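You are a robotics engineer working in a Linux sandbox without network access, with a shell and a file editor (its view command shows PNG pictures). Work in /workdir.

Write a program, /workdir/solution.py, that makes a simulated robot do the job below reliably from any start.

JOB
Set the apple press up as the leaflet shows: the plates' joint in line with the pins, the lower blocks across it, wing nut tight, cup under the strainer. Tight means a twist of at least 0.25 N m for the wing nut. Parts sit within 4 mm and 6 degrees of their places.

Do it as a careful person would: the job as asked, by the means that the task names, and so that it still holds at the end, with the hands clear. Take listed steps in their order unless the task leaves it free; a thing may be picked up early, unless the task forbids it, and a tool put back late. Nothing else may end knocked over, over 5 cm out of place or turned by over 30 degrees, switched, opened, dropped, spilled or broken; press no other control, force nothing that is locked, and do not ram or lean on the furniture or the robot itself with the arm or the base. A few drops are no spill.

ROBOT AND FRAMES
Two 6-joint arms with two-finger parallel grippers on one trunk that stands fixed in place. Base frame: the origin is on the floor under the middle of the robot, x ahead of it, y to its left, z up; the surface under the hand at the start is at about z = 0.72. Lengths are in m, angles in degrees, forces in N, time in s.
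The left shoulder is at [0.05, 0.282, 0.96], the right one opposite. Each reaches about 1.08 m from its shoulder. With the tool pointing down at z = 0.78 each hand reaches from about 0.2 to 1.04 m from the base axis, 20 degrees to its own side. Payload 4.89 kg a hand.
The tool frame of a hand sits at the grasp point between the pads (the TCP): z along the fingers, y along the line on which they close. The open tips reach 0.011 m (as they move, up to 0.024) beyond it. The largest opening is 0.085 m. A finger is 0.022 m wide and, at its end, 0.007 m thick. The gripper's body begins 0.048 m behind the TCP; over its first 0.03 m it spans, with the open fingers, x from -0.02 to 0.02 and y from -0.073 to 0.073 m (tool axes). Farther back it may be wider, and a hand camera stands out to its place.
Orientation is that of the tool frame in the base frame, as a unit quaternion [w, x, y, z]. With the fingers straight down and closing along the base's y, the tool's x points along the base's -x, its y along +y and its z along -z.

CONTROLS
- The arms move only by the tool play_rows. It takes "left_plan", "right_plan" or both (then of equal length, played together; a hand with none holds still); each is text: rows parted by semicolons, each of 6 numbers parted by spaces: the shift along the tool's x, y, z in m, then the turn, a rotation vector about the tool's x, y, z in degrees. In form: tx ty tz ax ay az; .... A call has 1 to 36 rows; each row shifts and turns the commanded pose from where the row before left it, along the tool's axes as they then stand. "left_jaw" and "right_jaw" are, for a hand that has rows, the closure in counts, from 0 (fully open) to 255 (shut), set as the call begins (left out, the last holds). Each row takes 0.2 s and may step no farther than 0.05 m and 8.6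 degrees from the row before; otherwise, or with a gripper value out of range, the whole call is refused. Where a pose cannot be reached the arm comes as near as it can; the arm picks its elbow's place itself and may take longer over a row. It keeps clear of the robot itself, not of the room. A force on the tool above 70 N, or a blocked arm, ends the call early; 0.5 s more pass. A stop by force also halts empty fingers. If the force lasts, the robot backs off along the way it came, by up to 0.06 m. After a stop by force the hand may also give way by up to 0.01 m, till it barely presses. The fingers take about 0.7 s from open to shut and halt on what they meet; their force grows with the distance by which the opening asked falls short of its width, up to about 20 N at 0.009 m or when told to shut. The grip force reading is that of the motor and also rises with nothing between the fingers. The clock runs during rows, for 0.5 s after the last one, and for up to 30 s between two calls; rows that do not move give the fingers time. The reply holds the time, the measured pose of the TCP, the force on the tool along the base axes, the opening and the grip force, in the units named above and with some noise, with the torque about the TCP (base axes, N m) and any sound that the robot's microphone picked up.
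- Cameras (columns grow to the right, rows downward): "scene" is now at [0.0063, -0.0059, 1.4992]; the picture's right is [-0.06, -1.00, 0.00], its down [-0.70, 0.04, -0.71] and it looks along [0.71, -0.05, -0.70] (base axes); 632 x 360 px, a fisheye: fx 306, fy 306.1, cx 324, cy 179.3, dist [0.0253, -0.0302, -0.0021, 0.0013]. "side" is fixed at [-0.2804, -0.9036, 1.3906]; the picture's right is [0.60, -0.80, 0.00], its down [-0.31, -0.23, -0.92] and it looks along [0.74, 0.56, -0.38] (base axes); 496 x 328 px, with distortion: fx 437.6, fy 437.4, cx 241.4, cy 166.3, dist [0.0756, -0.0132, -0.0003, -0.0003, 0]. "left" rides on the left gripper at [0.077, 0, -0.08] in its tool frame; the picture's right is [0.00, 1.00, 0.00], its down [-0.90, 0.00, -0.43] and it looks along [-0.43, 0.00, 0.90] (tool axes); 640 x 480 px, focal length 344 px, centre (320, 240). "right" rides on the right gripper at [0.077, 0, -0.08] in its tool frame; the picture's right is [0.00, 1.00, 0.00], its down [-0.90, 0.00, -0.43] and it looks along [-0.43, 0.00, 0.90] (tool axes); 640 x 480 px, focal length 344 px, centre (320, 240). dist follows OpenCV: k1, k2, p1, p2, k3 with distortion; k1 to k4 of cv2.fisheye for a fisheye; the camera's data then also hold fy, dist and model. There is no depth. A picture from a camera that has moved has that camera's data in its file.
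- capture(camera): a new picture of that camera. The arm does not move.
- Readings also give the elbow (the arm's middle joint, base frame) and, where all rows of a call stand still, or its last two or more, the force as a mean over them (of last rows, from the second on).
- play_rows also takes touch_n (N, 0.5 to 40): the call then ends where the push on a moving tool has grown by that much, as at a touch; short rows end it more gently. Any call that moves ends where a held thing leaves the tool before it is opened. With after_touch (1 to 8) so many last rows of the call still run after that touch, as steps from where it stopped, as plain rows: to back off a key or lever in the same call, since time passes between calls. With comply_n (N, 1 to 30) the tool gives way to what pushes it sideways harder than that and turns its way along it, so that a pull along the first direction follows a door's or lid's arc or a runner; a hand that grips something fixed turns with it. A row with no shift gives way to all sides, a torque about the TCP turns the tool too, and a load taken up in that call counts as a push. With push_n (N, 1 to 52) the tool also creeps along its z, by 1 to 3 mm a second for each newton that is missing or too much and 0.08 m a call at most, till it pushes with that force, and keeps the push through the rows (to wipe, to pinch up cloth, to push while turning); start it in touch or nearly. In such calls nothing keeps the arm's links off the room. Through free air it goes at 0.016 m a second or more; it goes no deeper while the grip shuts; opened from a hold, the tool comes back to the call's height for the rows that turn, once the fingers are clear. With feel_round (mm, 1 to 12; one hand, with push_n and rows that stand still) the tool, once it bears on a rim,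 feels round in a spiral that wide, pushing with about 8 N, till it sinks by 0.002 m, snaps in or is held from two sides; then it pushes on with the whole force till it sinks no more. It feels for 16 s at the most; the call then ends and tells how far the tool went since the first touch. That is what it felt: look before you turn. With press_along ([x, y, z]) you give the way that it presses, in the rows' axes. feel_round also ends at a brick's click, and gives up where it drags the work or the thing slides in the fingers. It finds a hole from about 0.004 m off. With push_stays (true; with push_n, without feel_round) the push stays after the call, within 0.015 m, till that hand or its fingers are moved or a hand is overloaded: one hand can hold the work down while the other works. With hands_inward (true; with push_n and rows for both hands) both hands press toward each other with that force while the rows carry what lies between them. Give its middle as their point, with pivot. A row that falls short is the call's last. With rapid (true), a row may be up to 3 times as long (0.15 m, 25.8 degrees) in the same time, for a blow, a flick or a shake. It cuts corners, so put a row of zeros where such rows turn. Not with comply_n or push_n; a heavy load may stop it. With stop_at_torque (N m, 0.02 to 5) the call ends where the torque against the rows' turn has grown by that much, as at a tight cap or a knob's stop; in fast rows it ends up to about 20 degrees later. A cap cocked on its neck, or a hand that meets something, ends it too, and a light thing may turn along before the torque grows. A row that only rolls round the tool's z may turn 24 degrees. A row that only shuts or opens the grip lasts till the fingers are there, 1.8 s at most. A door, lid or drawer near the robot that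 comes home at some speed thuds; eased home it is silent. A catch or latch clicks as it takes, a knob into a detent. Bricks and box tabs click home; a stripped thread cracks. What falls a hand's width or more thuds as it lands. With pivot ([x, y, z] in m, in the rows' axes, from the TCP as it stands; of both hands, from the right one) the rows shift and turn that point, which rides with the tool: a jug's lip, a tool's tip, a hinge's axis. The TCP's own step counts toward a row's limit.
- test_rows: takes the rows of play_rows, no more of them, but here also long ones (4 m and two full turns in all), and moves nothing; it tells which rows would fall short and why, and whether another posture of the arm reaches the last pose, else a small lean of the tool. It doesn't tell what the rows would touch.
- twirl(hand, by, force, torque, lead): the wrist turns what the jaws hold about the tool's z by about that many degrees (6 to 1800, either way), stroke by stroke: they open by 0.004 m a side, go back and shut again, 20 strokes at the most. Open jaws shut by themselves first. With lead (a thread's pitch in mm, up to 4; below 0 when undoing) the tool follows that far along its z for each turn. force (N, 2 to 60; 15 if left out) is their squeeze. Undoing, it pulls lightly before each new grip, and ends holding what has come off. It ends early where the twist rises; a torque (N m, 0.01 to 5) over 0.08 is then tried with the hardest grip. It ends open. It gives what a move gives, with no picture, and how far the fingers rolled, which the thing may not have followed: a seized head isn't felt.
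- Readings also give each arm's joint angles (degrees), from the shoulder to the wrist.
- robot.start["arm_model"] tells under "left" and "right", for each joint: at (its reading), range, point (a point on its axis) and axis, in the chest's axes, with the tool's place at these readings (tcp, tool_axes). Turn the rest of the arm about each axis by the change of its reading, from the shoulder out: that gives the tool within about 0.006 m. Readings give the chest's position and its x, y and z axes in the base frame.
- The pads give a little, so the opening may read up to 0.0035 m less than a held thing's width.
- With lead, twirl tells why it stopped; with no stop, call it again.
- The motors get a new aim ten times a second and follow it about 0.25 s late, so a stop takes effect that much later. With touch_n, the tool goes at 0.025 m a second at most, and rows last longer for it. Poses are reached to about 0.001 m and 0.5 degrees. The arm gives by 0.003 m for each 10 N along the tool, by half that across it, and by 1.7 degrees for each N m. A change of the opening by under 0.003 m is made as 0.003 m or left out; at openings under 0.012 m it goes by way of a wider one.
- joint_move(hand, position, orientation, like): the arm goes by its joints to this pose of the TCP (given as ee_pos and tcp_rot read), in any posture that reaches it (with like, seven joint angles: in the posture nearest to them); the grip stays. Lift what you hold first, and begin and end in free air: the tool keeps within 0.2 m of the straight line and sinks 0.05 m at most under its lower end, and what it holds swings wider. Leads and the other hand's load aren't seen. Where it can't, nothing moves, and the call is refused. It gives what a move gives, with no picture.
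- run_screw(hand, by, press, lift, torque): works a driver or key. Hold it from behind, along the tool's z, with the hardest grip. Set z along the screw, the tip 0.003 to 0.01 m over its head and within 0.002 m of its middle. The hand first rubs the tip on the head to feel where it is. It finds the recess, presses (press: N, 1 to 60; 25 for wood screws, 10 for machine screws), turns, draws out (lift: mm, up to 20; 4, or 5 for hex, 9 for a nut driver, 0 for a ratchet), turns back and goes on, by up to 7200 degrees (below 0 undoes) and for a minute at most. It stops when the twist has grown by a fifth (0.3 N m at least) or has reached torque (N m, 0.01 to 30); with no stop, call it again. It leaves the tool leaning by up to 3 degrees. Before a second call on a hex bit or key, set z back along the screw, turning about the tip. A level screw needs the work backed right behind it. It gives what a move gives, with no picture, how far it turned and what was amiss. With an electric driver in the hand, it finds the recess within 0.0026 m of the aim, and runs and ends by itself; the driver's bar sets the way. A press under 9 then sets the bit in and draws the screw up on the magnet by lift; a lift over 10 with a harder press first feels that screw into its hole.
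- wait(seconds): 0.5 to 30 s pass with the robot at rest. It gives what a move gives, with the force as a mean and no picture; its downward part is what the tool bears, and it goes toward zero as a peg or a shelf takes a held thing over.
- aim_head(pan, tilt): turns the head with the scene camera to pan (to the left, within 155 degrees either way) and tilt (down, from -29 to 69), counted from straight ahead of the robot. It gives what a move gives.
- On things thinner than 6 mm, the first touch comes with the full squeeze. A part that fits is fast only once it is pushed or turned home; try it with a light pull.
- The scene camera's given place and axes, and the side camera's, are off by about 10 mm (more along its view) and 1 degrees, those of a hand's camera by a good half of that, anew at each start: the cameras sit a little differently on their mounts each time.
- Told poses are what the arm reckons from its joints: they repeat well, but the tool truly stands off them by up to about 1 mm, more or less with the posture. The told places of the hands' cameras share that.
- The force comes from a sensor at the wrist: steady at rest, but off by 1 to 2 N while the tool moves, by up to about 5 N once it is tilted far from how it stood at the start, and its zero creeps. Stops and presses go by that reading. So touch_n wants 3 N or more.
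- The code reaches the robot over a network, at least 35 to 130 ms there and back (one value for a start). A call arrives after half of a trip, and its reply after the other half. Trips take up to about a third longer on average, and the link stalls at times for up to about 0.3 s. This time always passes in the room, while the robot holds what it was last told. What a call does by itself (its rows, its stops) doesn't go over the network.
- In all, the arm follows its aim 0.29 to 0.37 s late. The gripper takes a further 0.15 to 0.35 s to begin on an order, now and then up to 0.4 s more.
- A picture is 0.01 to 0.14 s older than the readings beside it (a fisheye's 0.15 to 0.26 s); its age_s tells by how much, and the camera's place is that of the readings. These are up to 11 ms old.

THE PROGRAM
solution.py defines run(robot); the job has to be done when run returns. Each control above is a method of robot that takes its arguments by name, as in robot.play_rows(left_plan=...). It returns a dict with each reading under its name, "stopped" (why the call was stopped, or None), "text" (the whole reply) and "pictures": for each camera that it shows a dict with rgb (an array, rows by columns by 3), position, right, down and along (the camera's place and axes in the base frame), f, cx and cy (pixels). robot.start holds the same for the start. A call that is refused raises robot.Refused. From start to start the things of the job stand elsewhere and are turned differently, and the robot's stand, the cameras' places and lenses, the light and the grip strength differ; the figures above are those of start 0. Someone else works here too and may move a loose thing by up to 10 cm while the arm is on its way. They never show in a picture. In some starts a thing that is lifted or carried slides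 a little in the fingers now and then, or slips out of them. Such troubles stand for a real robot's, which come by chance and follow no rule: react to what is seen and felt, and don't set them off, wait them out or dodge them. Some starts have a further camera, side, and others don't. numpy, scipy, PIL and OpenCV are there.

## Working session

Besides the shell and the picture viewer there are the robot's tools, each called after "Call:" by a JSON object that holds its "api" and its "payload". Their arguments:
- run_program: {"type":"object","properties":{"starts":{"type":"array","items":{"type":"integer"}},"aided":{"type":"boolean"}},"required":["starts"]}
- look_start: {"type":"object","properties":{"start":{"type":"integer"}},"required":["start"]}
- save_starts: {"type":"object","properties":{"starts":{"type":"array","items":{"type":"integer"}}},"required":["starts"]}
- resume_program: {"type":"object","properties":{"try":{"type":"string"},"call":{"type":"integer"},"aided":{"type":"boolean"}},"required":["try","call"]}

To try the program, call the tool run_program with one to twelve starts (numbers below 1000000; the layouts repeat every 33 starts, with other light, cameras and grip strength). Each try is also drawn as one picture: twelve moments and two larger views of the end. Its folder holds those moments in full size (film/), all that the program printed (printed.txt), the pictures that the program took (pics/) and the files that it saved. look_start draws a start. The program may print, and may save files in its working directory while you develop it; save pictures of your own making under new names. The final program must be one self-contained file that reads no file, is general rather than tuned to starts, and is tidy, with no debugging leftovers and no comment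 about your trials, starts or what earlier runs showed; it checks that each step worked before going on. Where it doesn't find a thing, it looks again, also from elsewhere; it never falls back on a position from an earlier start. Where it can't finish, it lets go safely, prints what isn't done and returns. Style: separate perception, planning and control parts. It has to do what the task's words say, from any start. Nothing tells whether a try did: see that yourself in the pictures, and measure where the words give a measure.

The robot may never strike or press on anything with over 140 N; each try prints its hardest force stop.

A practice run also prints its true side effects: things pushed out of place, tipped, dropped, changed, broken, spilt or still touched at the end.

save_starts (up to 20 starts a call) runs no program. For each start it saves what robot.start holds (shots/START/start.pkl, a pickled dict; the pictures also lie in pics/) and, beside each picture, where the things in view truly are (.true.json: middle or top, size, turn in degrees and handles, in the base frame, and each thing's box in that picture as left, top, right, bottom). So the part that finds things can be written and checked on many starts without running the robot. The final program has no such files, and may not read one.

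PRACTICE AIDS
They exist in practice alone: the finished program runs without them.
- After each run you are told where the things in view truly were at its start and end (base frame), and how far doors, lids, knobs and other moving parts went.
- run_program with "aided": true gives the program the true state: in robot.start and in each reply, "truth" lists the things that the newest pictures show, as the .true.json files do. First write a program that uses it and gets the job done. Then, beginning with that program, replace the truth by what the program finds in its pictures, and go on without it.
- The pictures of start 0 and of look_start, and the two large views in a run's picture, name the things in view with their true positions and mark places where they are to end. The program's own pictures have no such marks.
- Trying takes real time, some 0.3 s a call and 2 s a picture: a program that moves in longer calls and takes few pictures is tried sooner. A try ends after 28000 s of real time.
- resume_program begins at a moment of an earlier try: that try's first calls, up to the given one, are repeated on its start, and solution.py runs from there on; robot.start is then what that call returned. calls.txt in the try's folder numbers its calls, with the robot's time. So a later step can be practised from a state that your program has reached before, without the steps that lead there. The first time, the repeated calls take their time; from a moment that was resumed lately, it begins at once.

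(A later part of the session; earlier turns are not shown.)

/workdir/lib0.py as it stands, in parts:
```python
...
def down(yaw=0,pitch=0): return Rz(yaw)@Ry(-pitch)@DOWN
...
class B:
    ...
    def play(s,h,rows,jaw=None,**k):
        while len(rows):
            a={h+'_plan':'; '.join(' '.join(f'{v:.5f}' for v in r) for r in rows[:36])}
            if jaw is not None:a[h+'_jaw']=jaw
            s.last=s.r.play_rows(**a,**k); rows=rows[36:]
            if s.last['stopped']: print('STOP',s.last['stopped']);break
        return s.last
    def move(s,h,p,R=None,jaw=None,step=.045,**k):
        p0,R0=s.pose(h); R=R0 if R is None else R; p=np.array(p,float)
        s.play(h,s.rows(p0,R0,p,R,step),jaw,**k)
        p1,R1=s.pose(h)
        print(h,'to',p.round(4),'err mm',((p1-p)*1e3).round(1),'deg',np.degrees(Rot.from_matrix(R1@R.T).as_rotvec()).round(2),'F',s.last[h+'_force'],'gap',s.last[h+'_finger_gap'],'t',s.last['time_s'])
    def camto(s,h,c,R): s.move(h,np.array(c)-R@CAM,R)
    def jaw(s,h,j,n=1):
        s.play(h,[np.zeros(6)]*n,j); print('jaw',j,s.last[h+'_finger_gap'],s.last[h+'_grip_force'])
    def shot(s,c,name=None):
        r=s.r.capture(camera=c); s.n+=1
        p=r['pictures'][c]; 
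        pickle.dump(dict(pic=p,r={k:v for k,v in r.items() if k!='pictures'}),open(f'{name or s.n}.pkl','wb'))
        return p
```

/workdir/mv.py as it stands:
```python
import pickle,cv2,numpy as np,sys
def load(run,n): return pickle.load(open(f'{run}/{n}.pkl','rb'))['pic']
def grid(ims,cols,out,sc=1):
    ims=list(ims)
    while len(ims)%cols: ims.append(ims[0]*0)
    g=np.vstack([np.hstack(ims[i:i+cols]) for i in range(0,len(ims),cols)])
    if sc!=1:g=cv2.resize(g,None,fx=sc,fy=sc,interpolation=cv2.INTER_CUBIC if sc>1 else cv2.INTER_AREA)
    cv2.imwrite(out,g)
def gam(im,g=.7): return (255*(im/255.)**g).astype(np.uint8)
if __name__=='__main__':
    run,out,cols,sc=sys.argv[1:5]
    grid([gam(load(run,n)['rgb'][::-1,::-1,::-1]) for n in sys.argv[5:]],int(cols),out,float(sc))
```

View /workdir/tmp/a.png

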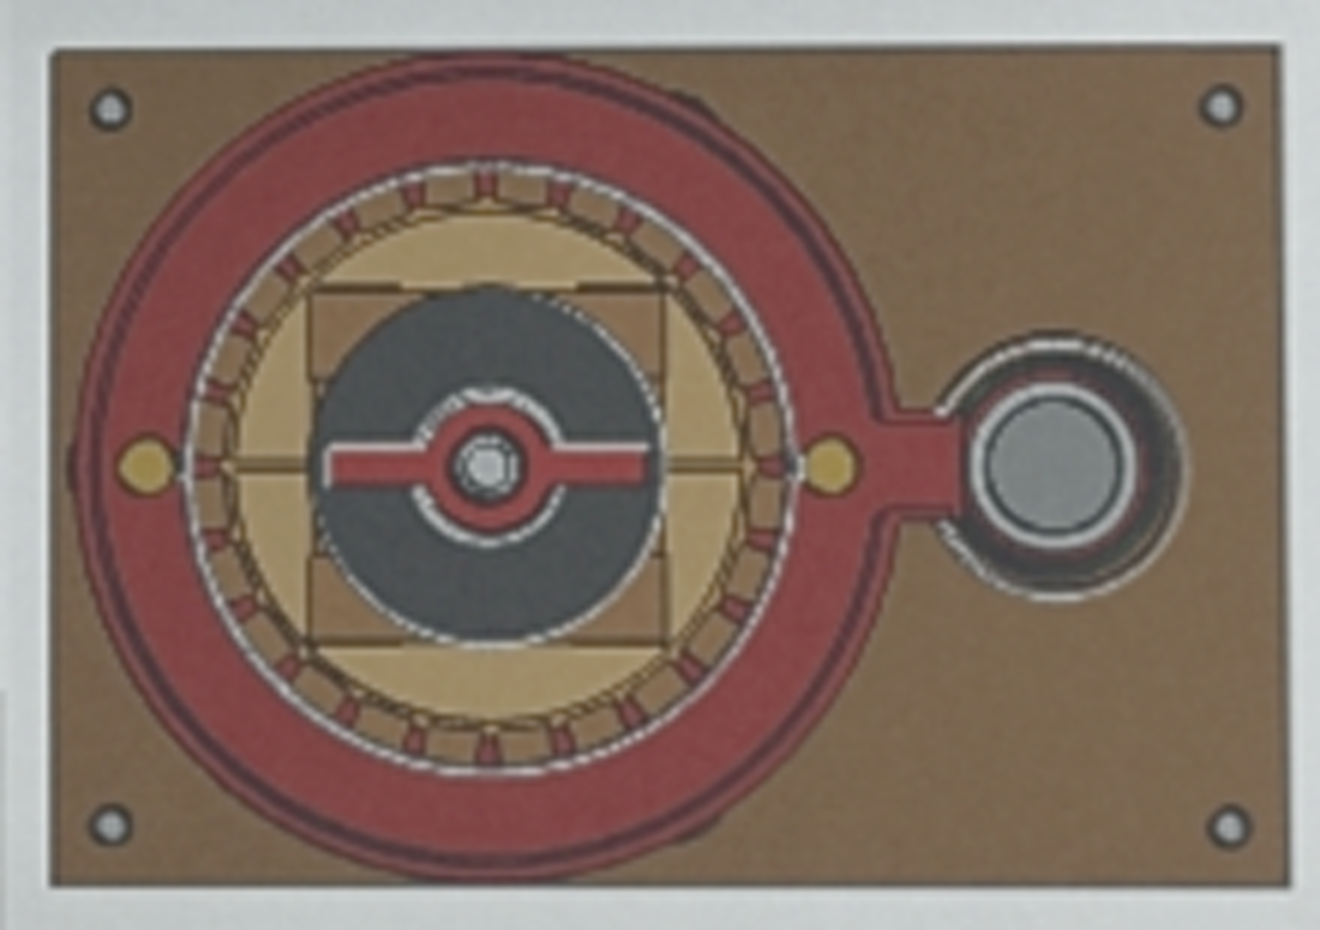

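```bash
cd /workdir; cat >> lib0.py <<'E'
CALONG=np.array([-.4312,0,.9023])
def lookR(target,yaw,elev,dist):
    """camera looks at target; yaw of tool, elev = angle of view axis from vertical"""
    R=down(yaw,elev-25.54); c=np.array(target)-dist*(R@CALONG); return c,R
E
cat > solution.py <<'E'
import sys,os
sys.path.insert(0,'/workdir')
from lib0 import *
def run(robot):
    b=B(robot)
    T=np.array([0.70,0.03,0.84])
    b.move('left',[0.35,0.55,1.1],down(0))
    for i in range(4):
        b.last=robot.wait(seconds=0.5); print(b.last['left_ee_pos'],b.last['left_tcp_rot'],b.last['left_force'],b.last['time_s'])
    for i in range(3):
        b.play('left',[np.zeros(6)]); print('z',b.last['left_ee_pos'],b.last['left_tcp_rot'],b.last['left_force'],b.last['time_s'])
    for h,sg in (('right',1),('left',-1)):
        for i,(yaw,el,d) in enumerate([(0,25,.36),(0,50,.34),(45,40,.34),(90,30,.34),(135,20,.36),(90,5,.34),(45,5,.32),(0,0,.32),(-45,15,.34),(-90,20,.36),(-45,35,.34),(0,65,.30),(40,65,.30)]):
            c,R=lookR(T,sg*yaw,el,d)
            b.camto(h,c,R); b.last=robot.wait(seconds=0.5); b.shot(h,f'{h}{i}')
        b.move(h,[0.45,-sg*0.3,1.1],down(0))
        for j in (0,60,120,160,200,230,255):
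            b.jaw(h,j,3); b.shot(h,f'{h}j{j}')
        b.move(h,[0.35,-sg*0.55,1.1],down(0),jaw=0)
E
```

```text
(no output)
```

Call:
{"api": "run_program", "payload": {"starts": [1]}}

```text
start 1: the program ran to its end; ended at 126 s after 118 calls; force stops 0; side effects: none; picture: runs/006_start1/film.png
truly, at the start (base frame, m): basket pin middle [0.546, 0.425, 0.757], turned -111.0 degrees; basket pin middle [0.59, 0.408, 0.757], turned -111.0 degrees; half plate middle [0.655, 0.228, 0.736], turned 6.0 degrees; half plate middle [0.733, 0.363, 0.736], turned 4.0 degrees; oak block middle [0.676, -0.429, 0.731], turned -12.0 degrees; oak block middle [0.452, -0.094, 0.731], turned 102.0 degrees; oak block middle [0.661, -0.521, 0.731], turned 64.0 degrees; oak block middle [0.733, -0.314, 0.731], turned 118.0 degrees; iron pressure disc middle [0.484, 0.302, 0.729], turned -109.0 degrees; brass washer middle [0.686, -0.189, 0.724], turned 84.0 degrees; little strainer middle [0.64, -0.297, 0.73], turned 166.0 degrees; green enamel cup middle [0.52, -0.344, 0.744], turned -136.0 degrees; wing nut middle [0.486, 0.013, 0.735], turned -32.0 degrees; leaflet middle [0.942, -0.366, 0.853], turned -86.0 degrees; pin holder middle [0.568, 0.416, 0.737], turned -21.0 degrees
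truly, at the end (base frame, m): basket pin middle [0.546, 0.425, 0.757], turned -111.0 degrees; basket pin middle [0.59, 0.408, 0.757], turned -111.0 degrees; half plate middle [0.655, 0.228, 0.736], turned 6.0 degrees; half plate middle [0.733, 0.363, 0.736], turned 4.0 degrees; oak block middle [0.676, -0.429, 0.731], turned -12.0 degrees; oak block middle [0.452, -0.094, 0.731], turned 102.0 degrees; oak block middle [0.661, -0.521, 0.731], turned 64.0 degrees; oak block middle [0.733, -0.314, 0.731], turned 118.0 degrees; iron pressure disc middle [0.484, 0.302, 0.729], turned -109.0 degrees; brass washer middle [0.686, -0.189, 0.724], turned 84.0 degrees; little strainer middle [0.64, -0.297, 0.73], turned 166.0 degrees; green enamel cup middle [0.52, -0.344, 0.744], turned -136.0 degrees; wing nut middle [0.486, 0.013, 0.735], turned -32.0 degrees; pin holder middle [0.568, 0.416, 0.737], turned -21.0 degrees
.1, 0.1, 0.1] gap 0.0852 t 40.9
right to [0.5384 0.03   0.9539] err mm [-1.2  0.7 -0.1] deg [-0.04 -0.06  0.11] F [-1.7, -0.8, -1.8] gap 0.0852 t 44.2
right to [ 0.5762 -0.0739  0.9539] err mm [-1.  -0.2 -0. ] deg [-0.14 -0.28 -0.19] F [-0.4, -1.1, -1.4] gap 0.0852 t 47.2
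right to [ 0.45 -0.3   1.1 ] err mm [ 1.1 -0.2  1.5] deg [ 0.23 -0.11  0.34] F [0.0, -0.1, -0.1] gap 0.0852 t 50.6
jaw 0 0.0852 0.0
jaw 60 0.0653 0.1
jaw 120 0.0451 0.0
jaw 160 0.0319 0.0
jaw 200 0.018 0.1
jaw 230 0.0084 0.1
jaw 255 0.0 17.2
right to [ 0.35 -0.55  1.1 ] err mm [-0.9  0.6 -0.6] deg [0.34 0.23 0.11] F [-0.1, 0.2, -0.3] gap 0.0852 t 65.0
left to [0.6241 0.03   1.0856] err mm [0.  0.3 0.2] deg [ 0.   -0.08  0.  ] F [-0.2, -0.1, 0.3] gap 0.0852 t 69.4
left to [0.5427 0.03   1.0176] err mm [ 0.8 -1.6 -0.3] deg [ 0.14  0.22 -0.09] F [0.9, 0.5, 1.0] gap 0.0852 t 72.9
left to [0.6123 0.1177 1.0422] err mm [-1.   0.1 -0.2] deg [-0.35  0.06  0.16] F [0.4, 0.4, 0.7] gap 0.0852 t 76.1
left to [0.7    0.117  1.0607] err mm [-0.6 -0.5  0.6] deg [ 0.08 -0.01 -0.24] F [-0.3, -0.1, 0.2] gap 0.0852 t 79.2
left to [0.7383 0.0683 1.0912] err mm [-0.5  0.4  0.7] deg [ 0.16 -0.22 -0.04] F [-0.1, -0.3, 0.1] gap 0.0852 t 83.1
left to [0.7    0.0156 1.0768] err mm [-0.3  0.3  0.2] deg [-0.   -0.17  0.05] F [-0.4, -1.3, -0.2] gap 0.0852 t 86.2
left to [0.7114 0.0186 1.0569] err mm [-3.7 -0.3  4.1] deg [ -0.14  -0.04 -10.46] F [-0.4, -1.4, -0.5] gap 0.0852 t 89.5
left to [0.735  0.03   1.0546] err mm [-27.1 -10.3   5.4] deg [ -2.38  -4.71 -54.14] F [-0.4, -1.0, -1.1] gap 0.0852 t 91.6
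left to [0.6809 0.0109 1.0757] err mm [ 0.2  0.4 -0.1] deg [ 0.03  0.28 -0.03] F [0.1, 0.3, 0.1] gap 0.0852 t 96.1
left to [ 0.7    -0.0242  1.0912] err mm [ 0.6 -0.7  0.1] deg [ 0.03 -0.31  0.26] F [0.2, 0.7, 0.1] gap 0.0852 t 99.2
left to [ 0.6251 -0.0449  1.0523] err mm [0.  0.5 0.2] deg [-0.06 -0.   -0.06] F [0.9, -0.2, 0.0] gap 0.0852 t 102.3
left to [0.5384 0.03   0.9539] err mm [-0.6  0.   0.8] deg [-0.11  0.31 -0.04] F [1.4, 0.4, 1.9] gap 0.0852 t 105.8
left to [0.5762 0.1339 0.9539] err mm [-0.2  0.2  0.8] deg [-0.24 -0.29 -0.18] F [1.7, 1.2, 1.4] gap 0.0852 t 108.7
left to [0.45 0.3  1.1 ] err mm [-0.4 -0.4  0.9] deg [-0.11 -0.23 -0.23] F [0.2, -0.3, 0.2] gap 0.0852 t 111.9
jaw 0 0.0852 0.1
jaw 60 0.0653 0.1
jaw 120 0.0451 0.0
jaw 160 0.0324 0.1
jaw 200 0.0185 0.1
jaw 230 0.0084 0.1
jaw 255 0.0 18.3
left to [0.35 0.55 1.1 ] err mm [-0.5 -0.9  1.1] deg [ 0.   -0.11  0.  ] F [0.0, -0.2, 0.2] gap 0.0852 t 126.4
```

```bash
cd /workdir; head -24 runs/006_start1/printed.txt; python3 mv.py runs/006_start1 tmp/a.png 4 0.75 right{0,1,2,3,4,5,6,7,8,9,10,11} rightj0 rightj120 rightj200 leftj200
```

```text
left to [0.35 0.55 1.1 ] err mm [-0.1 -0.2 -0.3] deg [-0.23 -0.23  0.  ] F [0.0, -0.3, 0.1] gap 0.0852 t 2.3
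[0.3503, 0.55, 1.0996] [0.0, 0.0, 1.0, 0.0] [0.0, 0.2, -0.1] 3.4
[0.3503, 0.55, 1.0996] [0.0, 0.0, 1.0, 0.0] [0.2, 0.0, -0.1] 4.5
[0.3503, 0.55, 1.0996] [0.0, 0.0, 1.0, 0.0] [0.2, 0.2, 0.2] 5.6
[0.3503, 0.55, 1.0996] [0.0, 0.0, 1.0, 0.0] [0.2, 0.1, 0.2] 6.7
z [0.3503, 0.55, 1.0996] [0.0, 0.0, 1.0, 0.0] [0.3, 0.2, 0.3] 7.5
z [0.3503, 0.55, 1.0996] [0.0, 0.0, 1.0, 0.0] [0.1, 0.0, 0.1] 8.4
z [0.3503, 0.55, 1.0996] [0.0, 0.0, 1.0, 0.0] [-0.2, -0.1, 0.1] 9.3
right to [0.6241 0.03   1.0856] err mm [-0.4  0.1 -0.1] deg [-0.23 -0.08 -0.11] F [-0.1, -0.1, 0.1] gap 0.0852 t 11.8
right to [0.5427 0.03   1.0176] err mm [0.6 0.4 1. ] deg [ 0.36  0.11 -0.04] F [-1.3, -0.4, -0.6] gap 0.0852 t 14.5
right to [ 0.6123 -0.0577  1.0422] err mm [-0.4 -0.7 -0.1] deg [-0.01 -0.1   0.26] F [-0.1, -0.3, -0.2] gap 0.0852 t 17.6
right to [ 0.7    -0.057   1.0607] err mm [ 0.3 -0.1  0. ] deg [-0.    0.23  0.41] F [-0.1, -0.2, 0.0] gap 0.0852 t 20.6
right to [ 0.7383 -0.0083  1.0912] err mm [-0.4  0.   0.7] deg [-0.25 -0.2  -0.37] F [-0.5, 0.0, -0.1] gap 0.0852 t 23.7
right to [0.7    0.0444 1.0768] err mm [ 0.3 -0.8 -0.5] deg [ 0.26 -0.34  0.39] F [-1.0, 0.8, 0.2] gap 0.0852 t 27.0
right to [0.7114 0.0414 1.0569] err mm [-11.6   1.6  18.7] deg [ 0.06 -0.33 44.39] F [-1.3, 0.2, 0.2] gap 0.0852 t 29.1
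right to [0.735  0.03   1.0546] err mm [-35.9  12.2  20.2] deg [ 3.71 -4.51 88.05] F [-0.9, 0.3, 0.1] gap 0.0852 t 31.2
right to [0.6809 0.0491 1.0757] err mm [16.6 -8.1 -2.3] deg [ -4.78  10.42 129.15] F [-1.1, 1.2, 0.2] gap 0.0852 t 33.5
right to [0.7    0.0842 1.0912] err mm [ -3.6 -43.4 -17.4] deg [ -0.7   20.86 169.08] F [-0.6, 0.7, 0.9] gap 0.0852 t 35.6
right to [0.6251 0.1049 1.0523] err mm [-0.2 -0.3  0.1] deg [ 0.13 -0.16 -0.08] F [0.1, 0.1, 0.1] gap 0.0852 t 40.9
right to [0.5384 0.03   0.9539] err mm [-1.2  0.7 -0.1] deg [-0.04 -0.06  0.11] F [-1.7, -0.8, -1.8] gap 0.0852 t 44.2
right to [ 0.5762 -0.0739  0.9539] err mm [-1.  -0.2 -0. ] deg [-0.14 -0.28 -0.19] F [-0.4, -1.1, -1.4] gap 0.0852 t 47.2
right to [ 0.45 -0.3   1.1 ] err mm [ 1.1 -0.2  1.5] deg [ 0.23 -0.11  0.34] F [0.0, -0.1, -0.1] gap 0.0852 t 50.6
jaw 0 0.0852 0.0
jaw 60 0.0653 0.1
```

View /workdir/tmp/a.png

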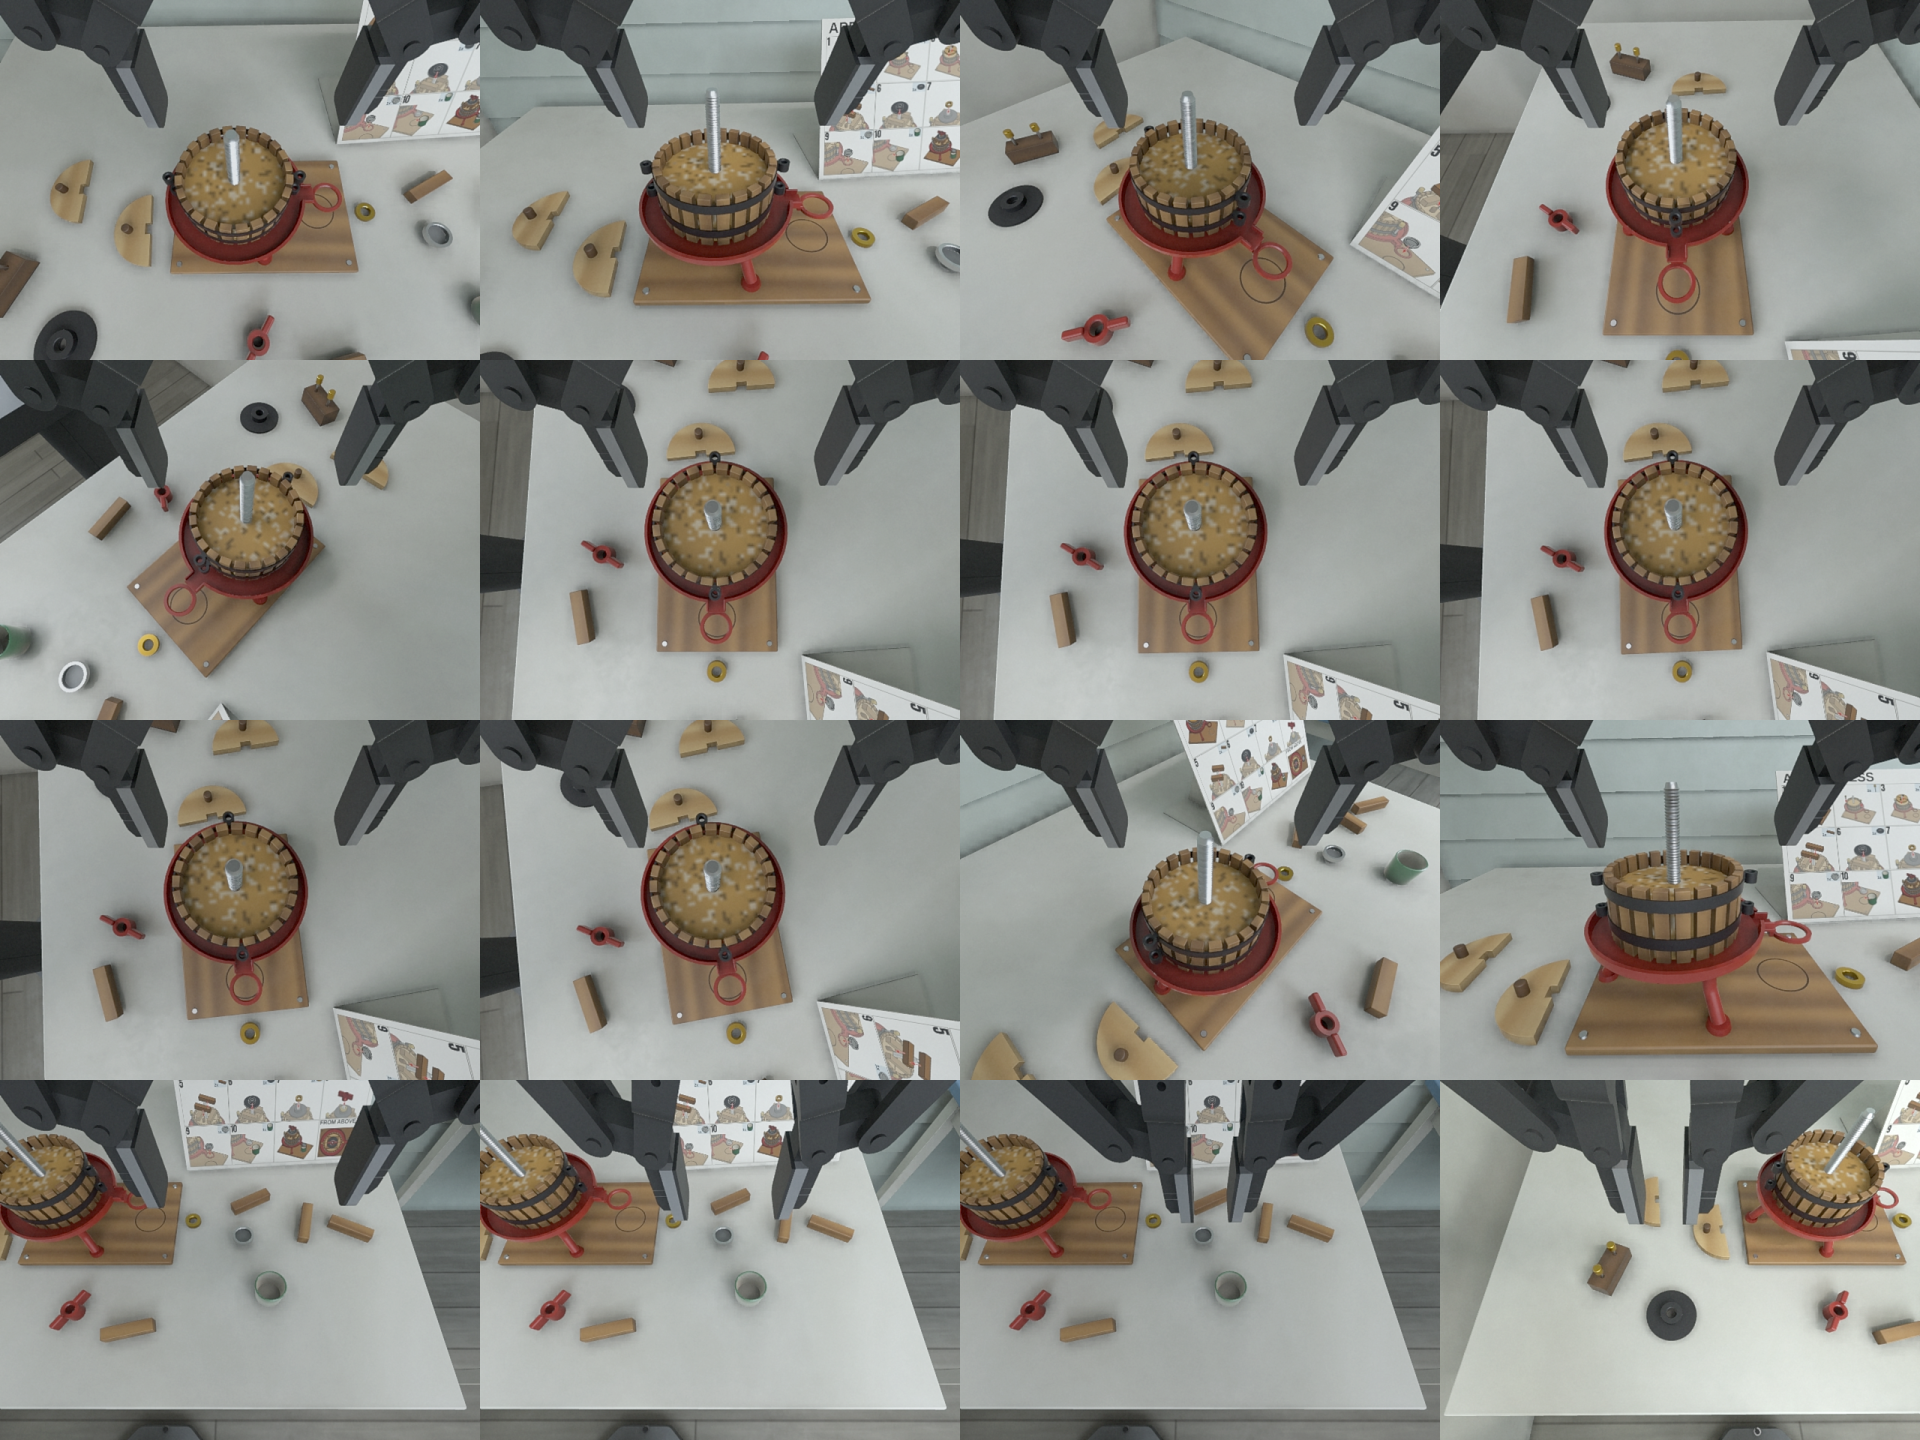

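```bash
cd /workdir; cat > ba.py <<'E'
import pickle,cv2,numpy as np,glob,sys,itertools,os
from scipy.optimize import least_squares
from scipy.spatial.transform import Rotation as Rot
def pics(h):
    fs=[f'runs/006_start1/{h}{i}.pkl' for i in range(13)]+[f'runs/006_start1/{h}j0.pkl']
    if h=='right': fs+=[f'runs/005_start1/{n}.pkl' for n in 'p0 p1 p2 q0 q1 q2'.split()]+['runs/004_start1/all.pkl']
    return [pickle.load(open(f,'rb'))['pic'] for f in fs]
def pose(p): return np.array(p['position']),np.c_[p['right'],p['down'],p['along']]
out={}
for h in ('right','left'):
    P=pics(h); sift=cv2.SIFT_create(contrastThreshold=.01)
    K=[]
    for p in P:
        g=cv2.cvtColor(p['rgb'],cv2.COLOR_RGB2GRAY); m=np.ones_like(g); m[305:,:240]=0; m[305:,410:]=0; m[400:]=0
        k,d=sift.detectAndCompute(g,m); K.append((np.array([q.pt for q in k])-.25,d))
    M=[]
    for i,j in itertools.combinations(range(len(P)),2):
        if np.linalg.norm(P[i]['position']-P[j]['position'])<.03: continue
        ms=[a for a,b in cv2.BFMatcher().knnMatch(K[i][1],K[j][1],2) if a.distance<.7*b.distance]
        for a in ms: M.append((i,j,*K[i][0][a.queryIdx],*K[j][0][a.trainIdx]))
    M=np.array(M); I,J=M[:,0].astype(int),M[:,1].astype(int)
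    C=np.array([pose(p)[0] for p in P]); R=np.array([pose(p)[1] for p in P])
    def res(x,free):
        x=np.r_[x,np.zeros(8-len(x))]
        c=C+R@x[:3]*1e-3; r=R@Rot.from_rotvec(np.radians(x[3:6])).as_matrix(); f=343.8+x[6]
        def d(k,uv):
            n=(uv-[319.5,239.5])/f; n=n*(1+x[7]*.01*(n**2).sum(1,keepdims=True)); v=np.einsum('nij,nj->ni',r[k],np.c_[n,np.ones(len(n))]); return v/np.linalg.norm(v,axis=1,keepdims=True)
        a,b=d(I,M[:,2:4]),d(J,M[:,4:6]); t=c[J]-c[I]; t/=np.linalg.norm(t,axis=1,keepdims=True)
        return f*np.einsum('ni,ni->n',np.cross(a,b),t)/np.sqrt((np.cross(a,t)**2).sum(1)+(np.cross(b,t)**2).sum(1))
    for n in (6,8):
        x=np.zeros(n)
        for s in (5,2,.7): x=least_squares(res,x,args=(n,),loss='cauchy',f_scale=s).x
        e=res(x,n); print(h,len(M),x.round(2),'med',np.median(abs(e)).round(2),(abs(e)<1).mean().round(2))
        if n==6: out[h]=x
pickle.dump(out,open('tmp/mount1.pkl','wb'))
p=P[0];print(p['cx'],p['cy'],p['f'])
E
python3 ba.py
```

```text
right 9289 [  4.93  -4.82 -13.92  -0.57   0.5    0.51] med 0.29 0.66
right 9289 [  4.94  -4.75 -12.93  -0.56   0.5    0.5   -0.97   0.09] med 0.29 0.66
left 4386 [-6.89 -0.78  0.3  -0.32 -0.58 -0.4 ] med 0.25 0.71
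left 4386 [-6.98 -0.56  0.34 -0.28 -0.57 -0.4  -1.22 -0.58] med 0.25 0.71
320.0 240.0 343.8
```

```bash
mkdir -p /workdir/src; cd /workdir; cat > tmp/tri.py <<'E'
import sys; sys.path.insert(0,'/workdir')
from mv import *
from scipy.spatial.transform import Rotation as Rot
M=pickle.load(open('tmp/mount1.pkl','rb'))
def cam(p,h):
    R=np.c_[p['right'],p['down'],p['along']]; x=M[h]
    return p['position']+R@x[:3]*1e-3,R@Rot.from_rotvec(np.radians(x[3:])).as_matrix()
def ray(n,u,v,h='right',run='runs/006_start1'):
    c,R=cam(load(run,n),h); d=R@[(639-u-319.5)/343.8,(479-v-239.5)/343.8,1]; return c,d/np.linalg.norm(d)
def tri(rs):
    A=sum(np.eye(3)-np.outer(d,d) for c,d in rs); b=sum((np.eye(3)-np.outer(d,d))@c for c,d in rs); return np.linalg.solve(A,b)
if __name__=='__main__':
    m=lambda n,x,y:ray(n,(x%480)/.75,(y%360)/.75)
    print('screwtop',tri([m('right1',711,89),m('right3',1674,98),m('right11',1672,782),m('right7',1673,507)]))
    print('ring',tri([m('right1',813,208),m('right3',1677,281),m('right11',1791,931),m('right7',1678,625)]))
    print('circle',tri([m('right1',806,235),m('right3',1677,293),m('right11',1782,975),m('right0',317,210)]))
    print('lug',tri([m('right1',783,161),m('right11',1749,873),m('right7',1675,596)]))
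    print('pulp',tri([m('right1',715,170),m('right3',1675,160),m('right0',235,182)]))
    cv2.imwrite('tmp/a.png',np.vstack([cv2.resize(gam(load('runs/005_start1',n)['rgb'][::-1,::-1,::-1])[a:a+230,b:b+480],None,fx=3,fy=3,interpolation=cv2.INTER_CUBIC) for n,a,b in(('q1',70,0),('q2',70,160))]))
E
python3 tmp/tri.py
```

```text
screwtop [0.68791945 0.04464245 0.96775464]
ring [ 0.68544365 -0.09501948  0.79719098]
circle [ 0.6877804  -0.0992121   0.72890599]
lug [ 0.68484188 -0.04038116  0.87645449]
pulp [0.68512578 0.04421291 0.86474291]
```

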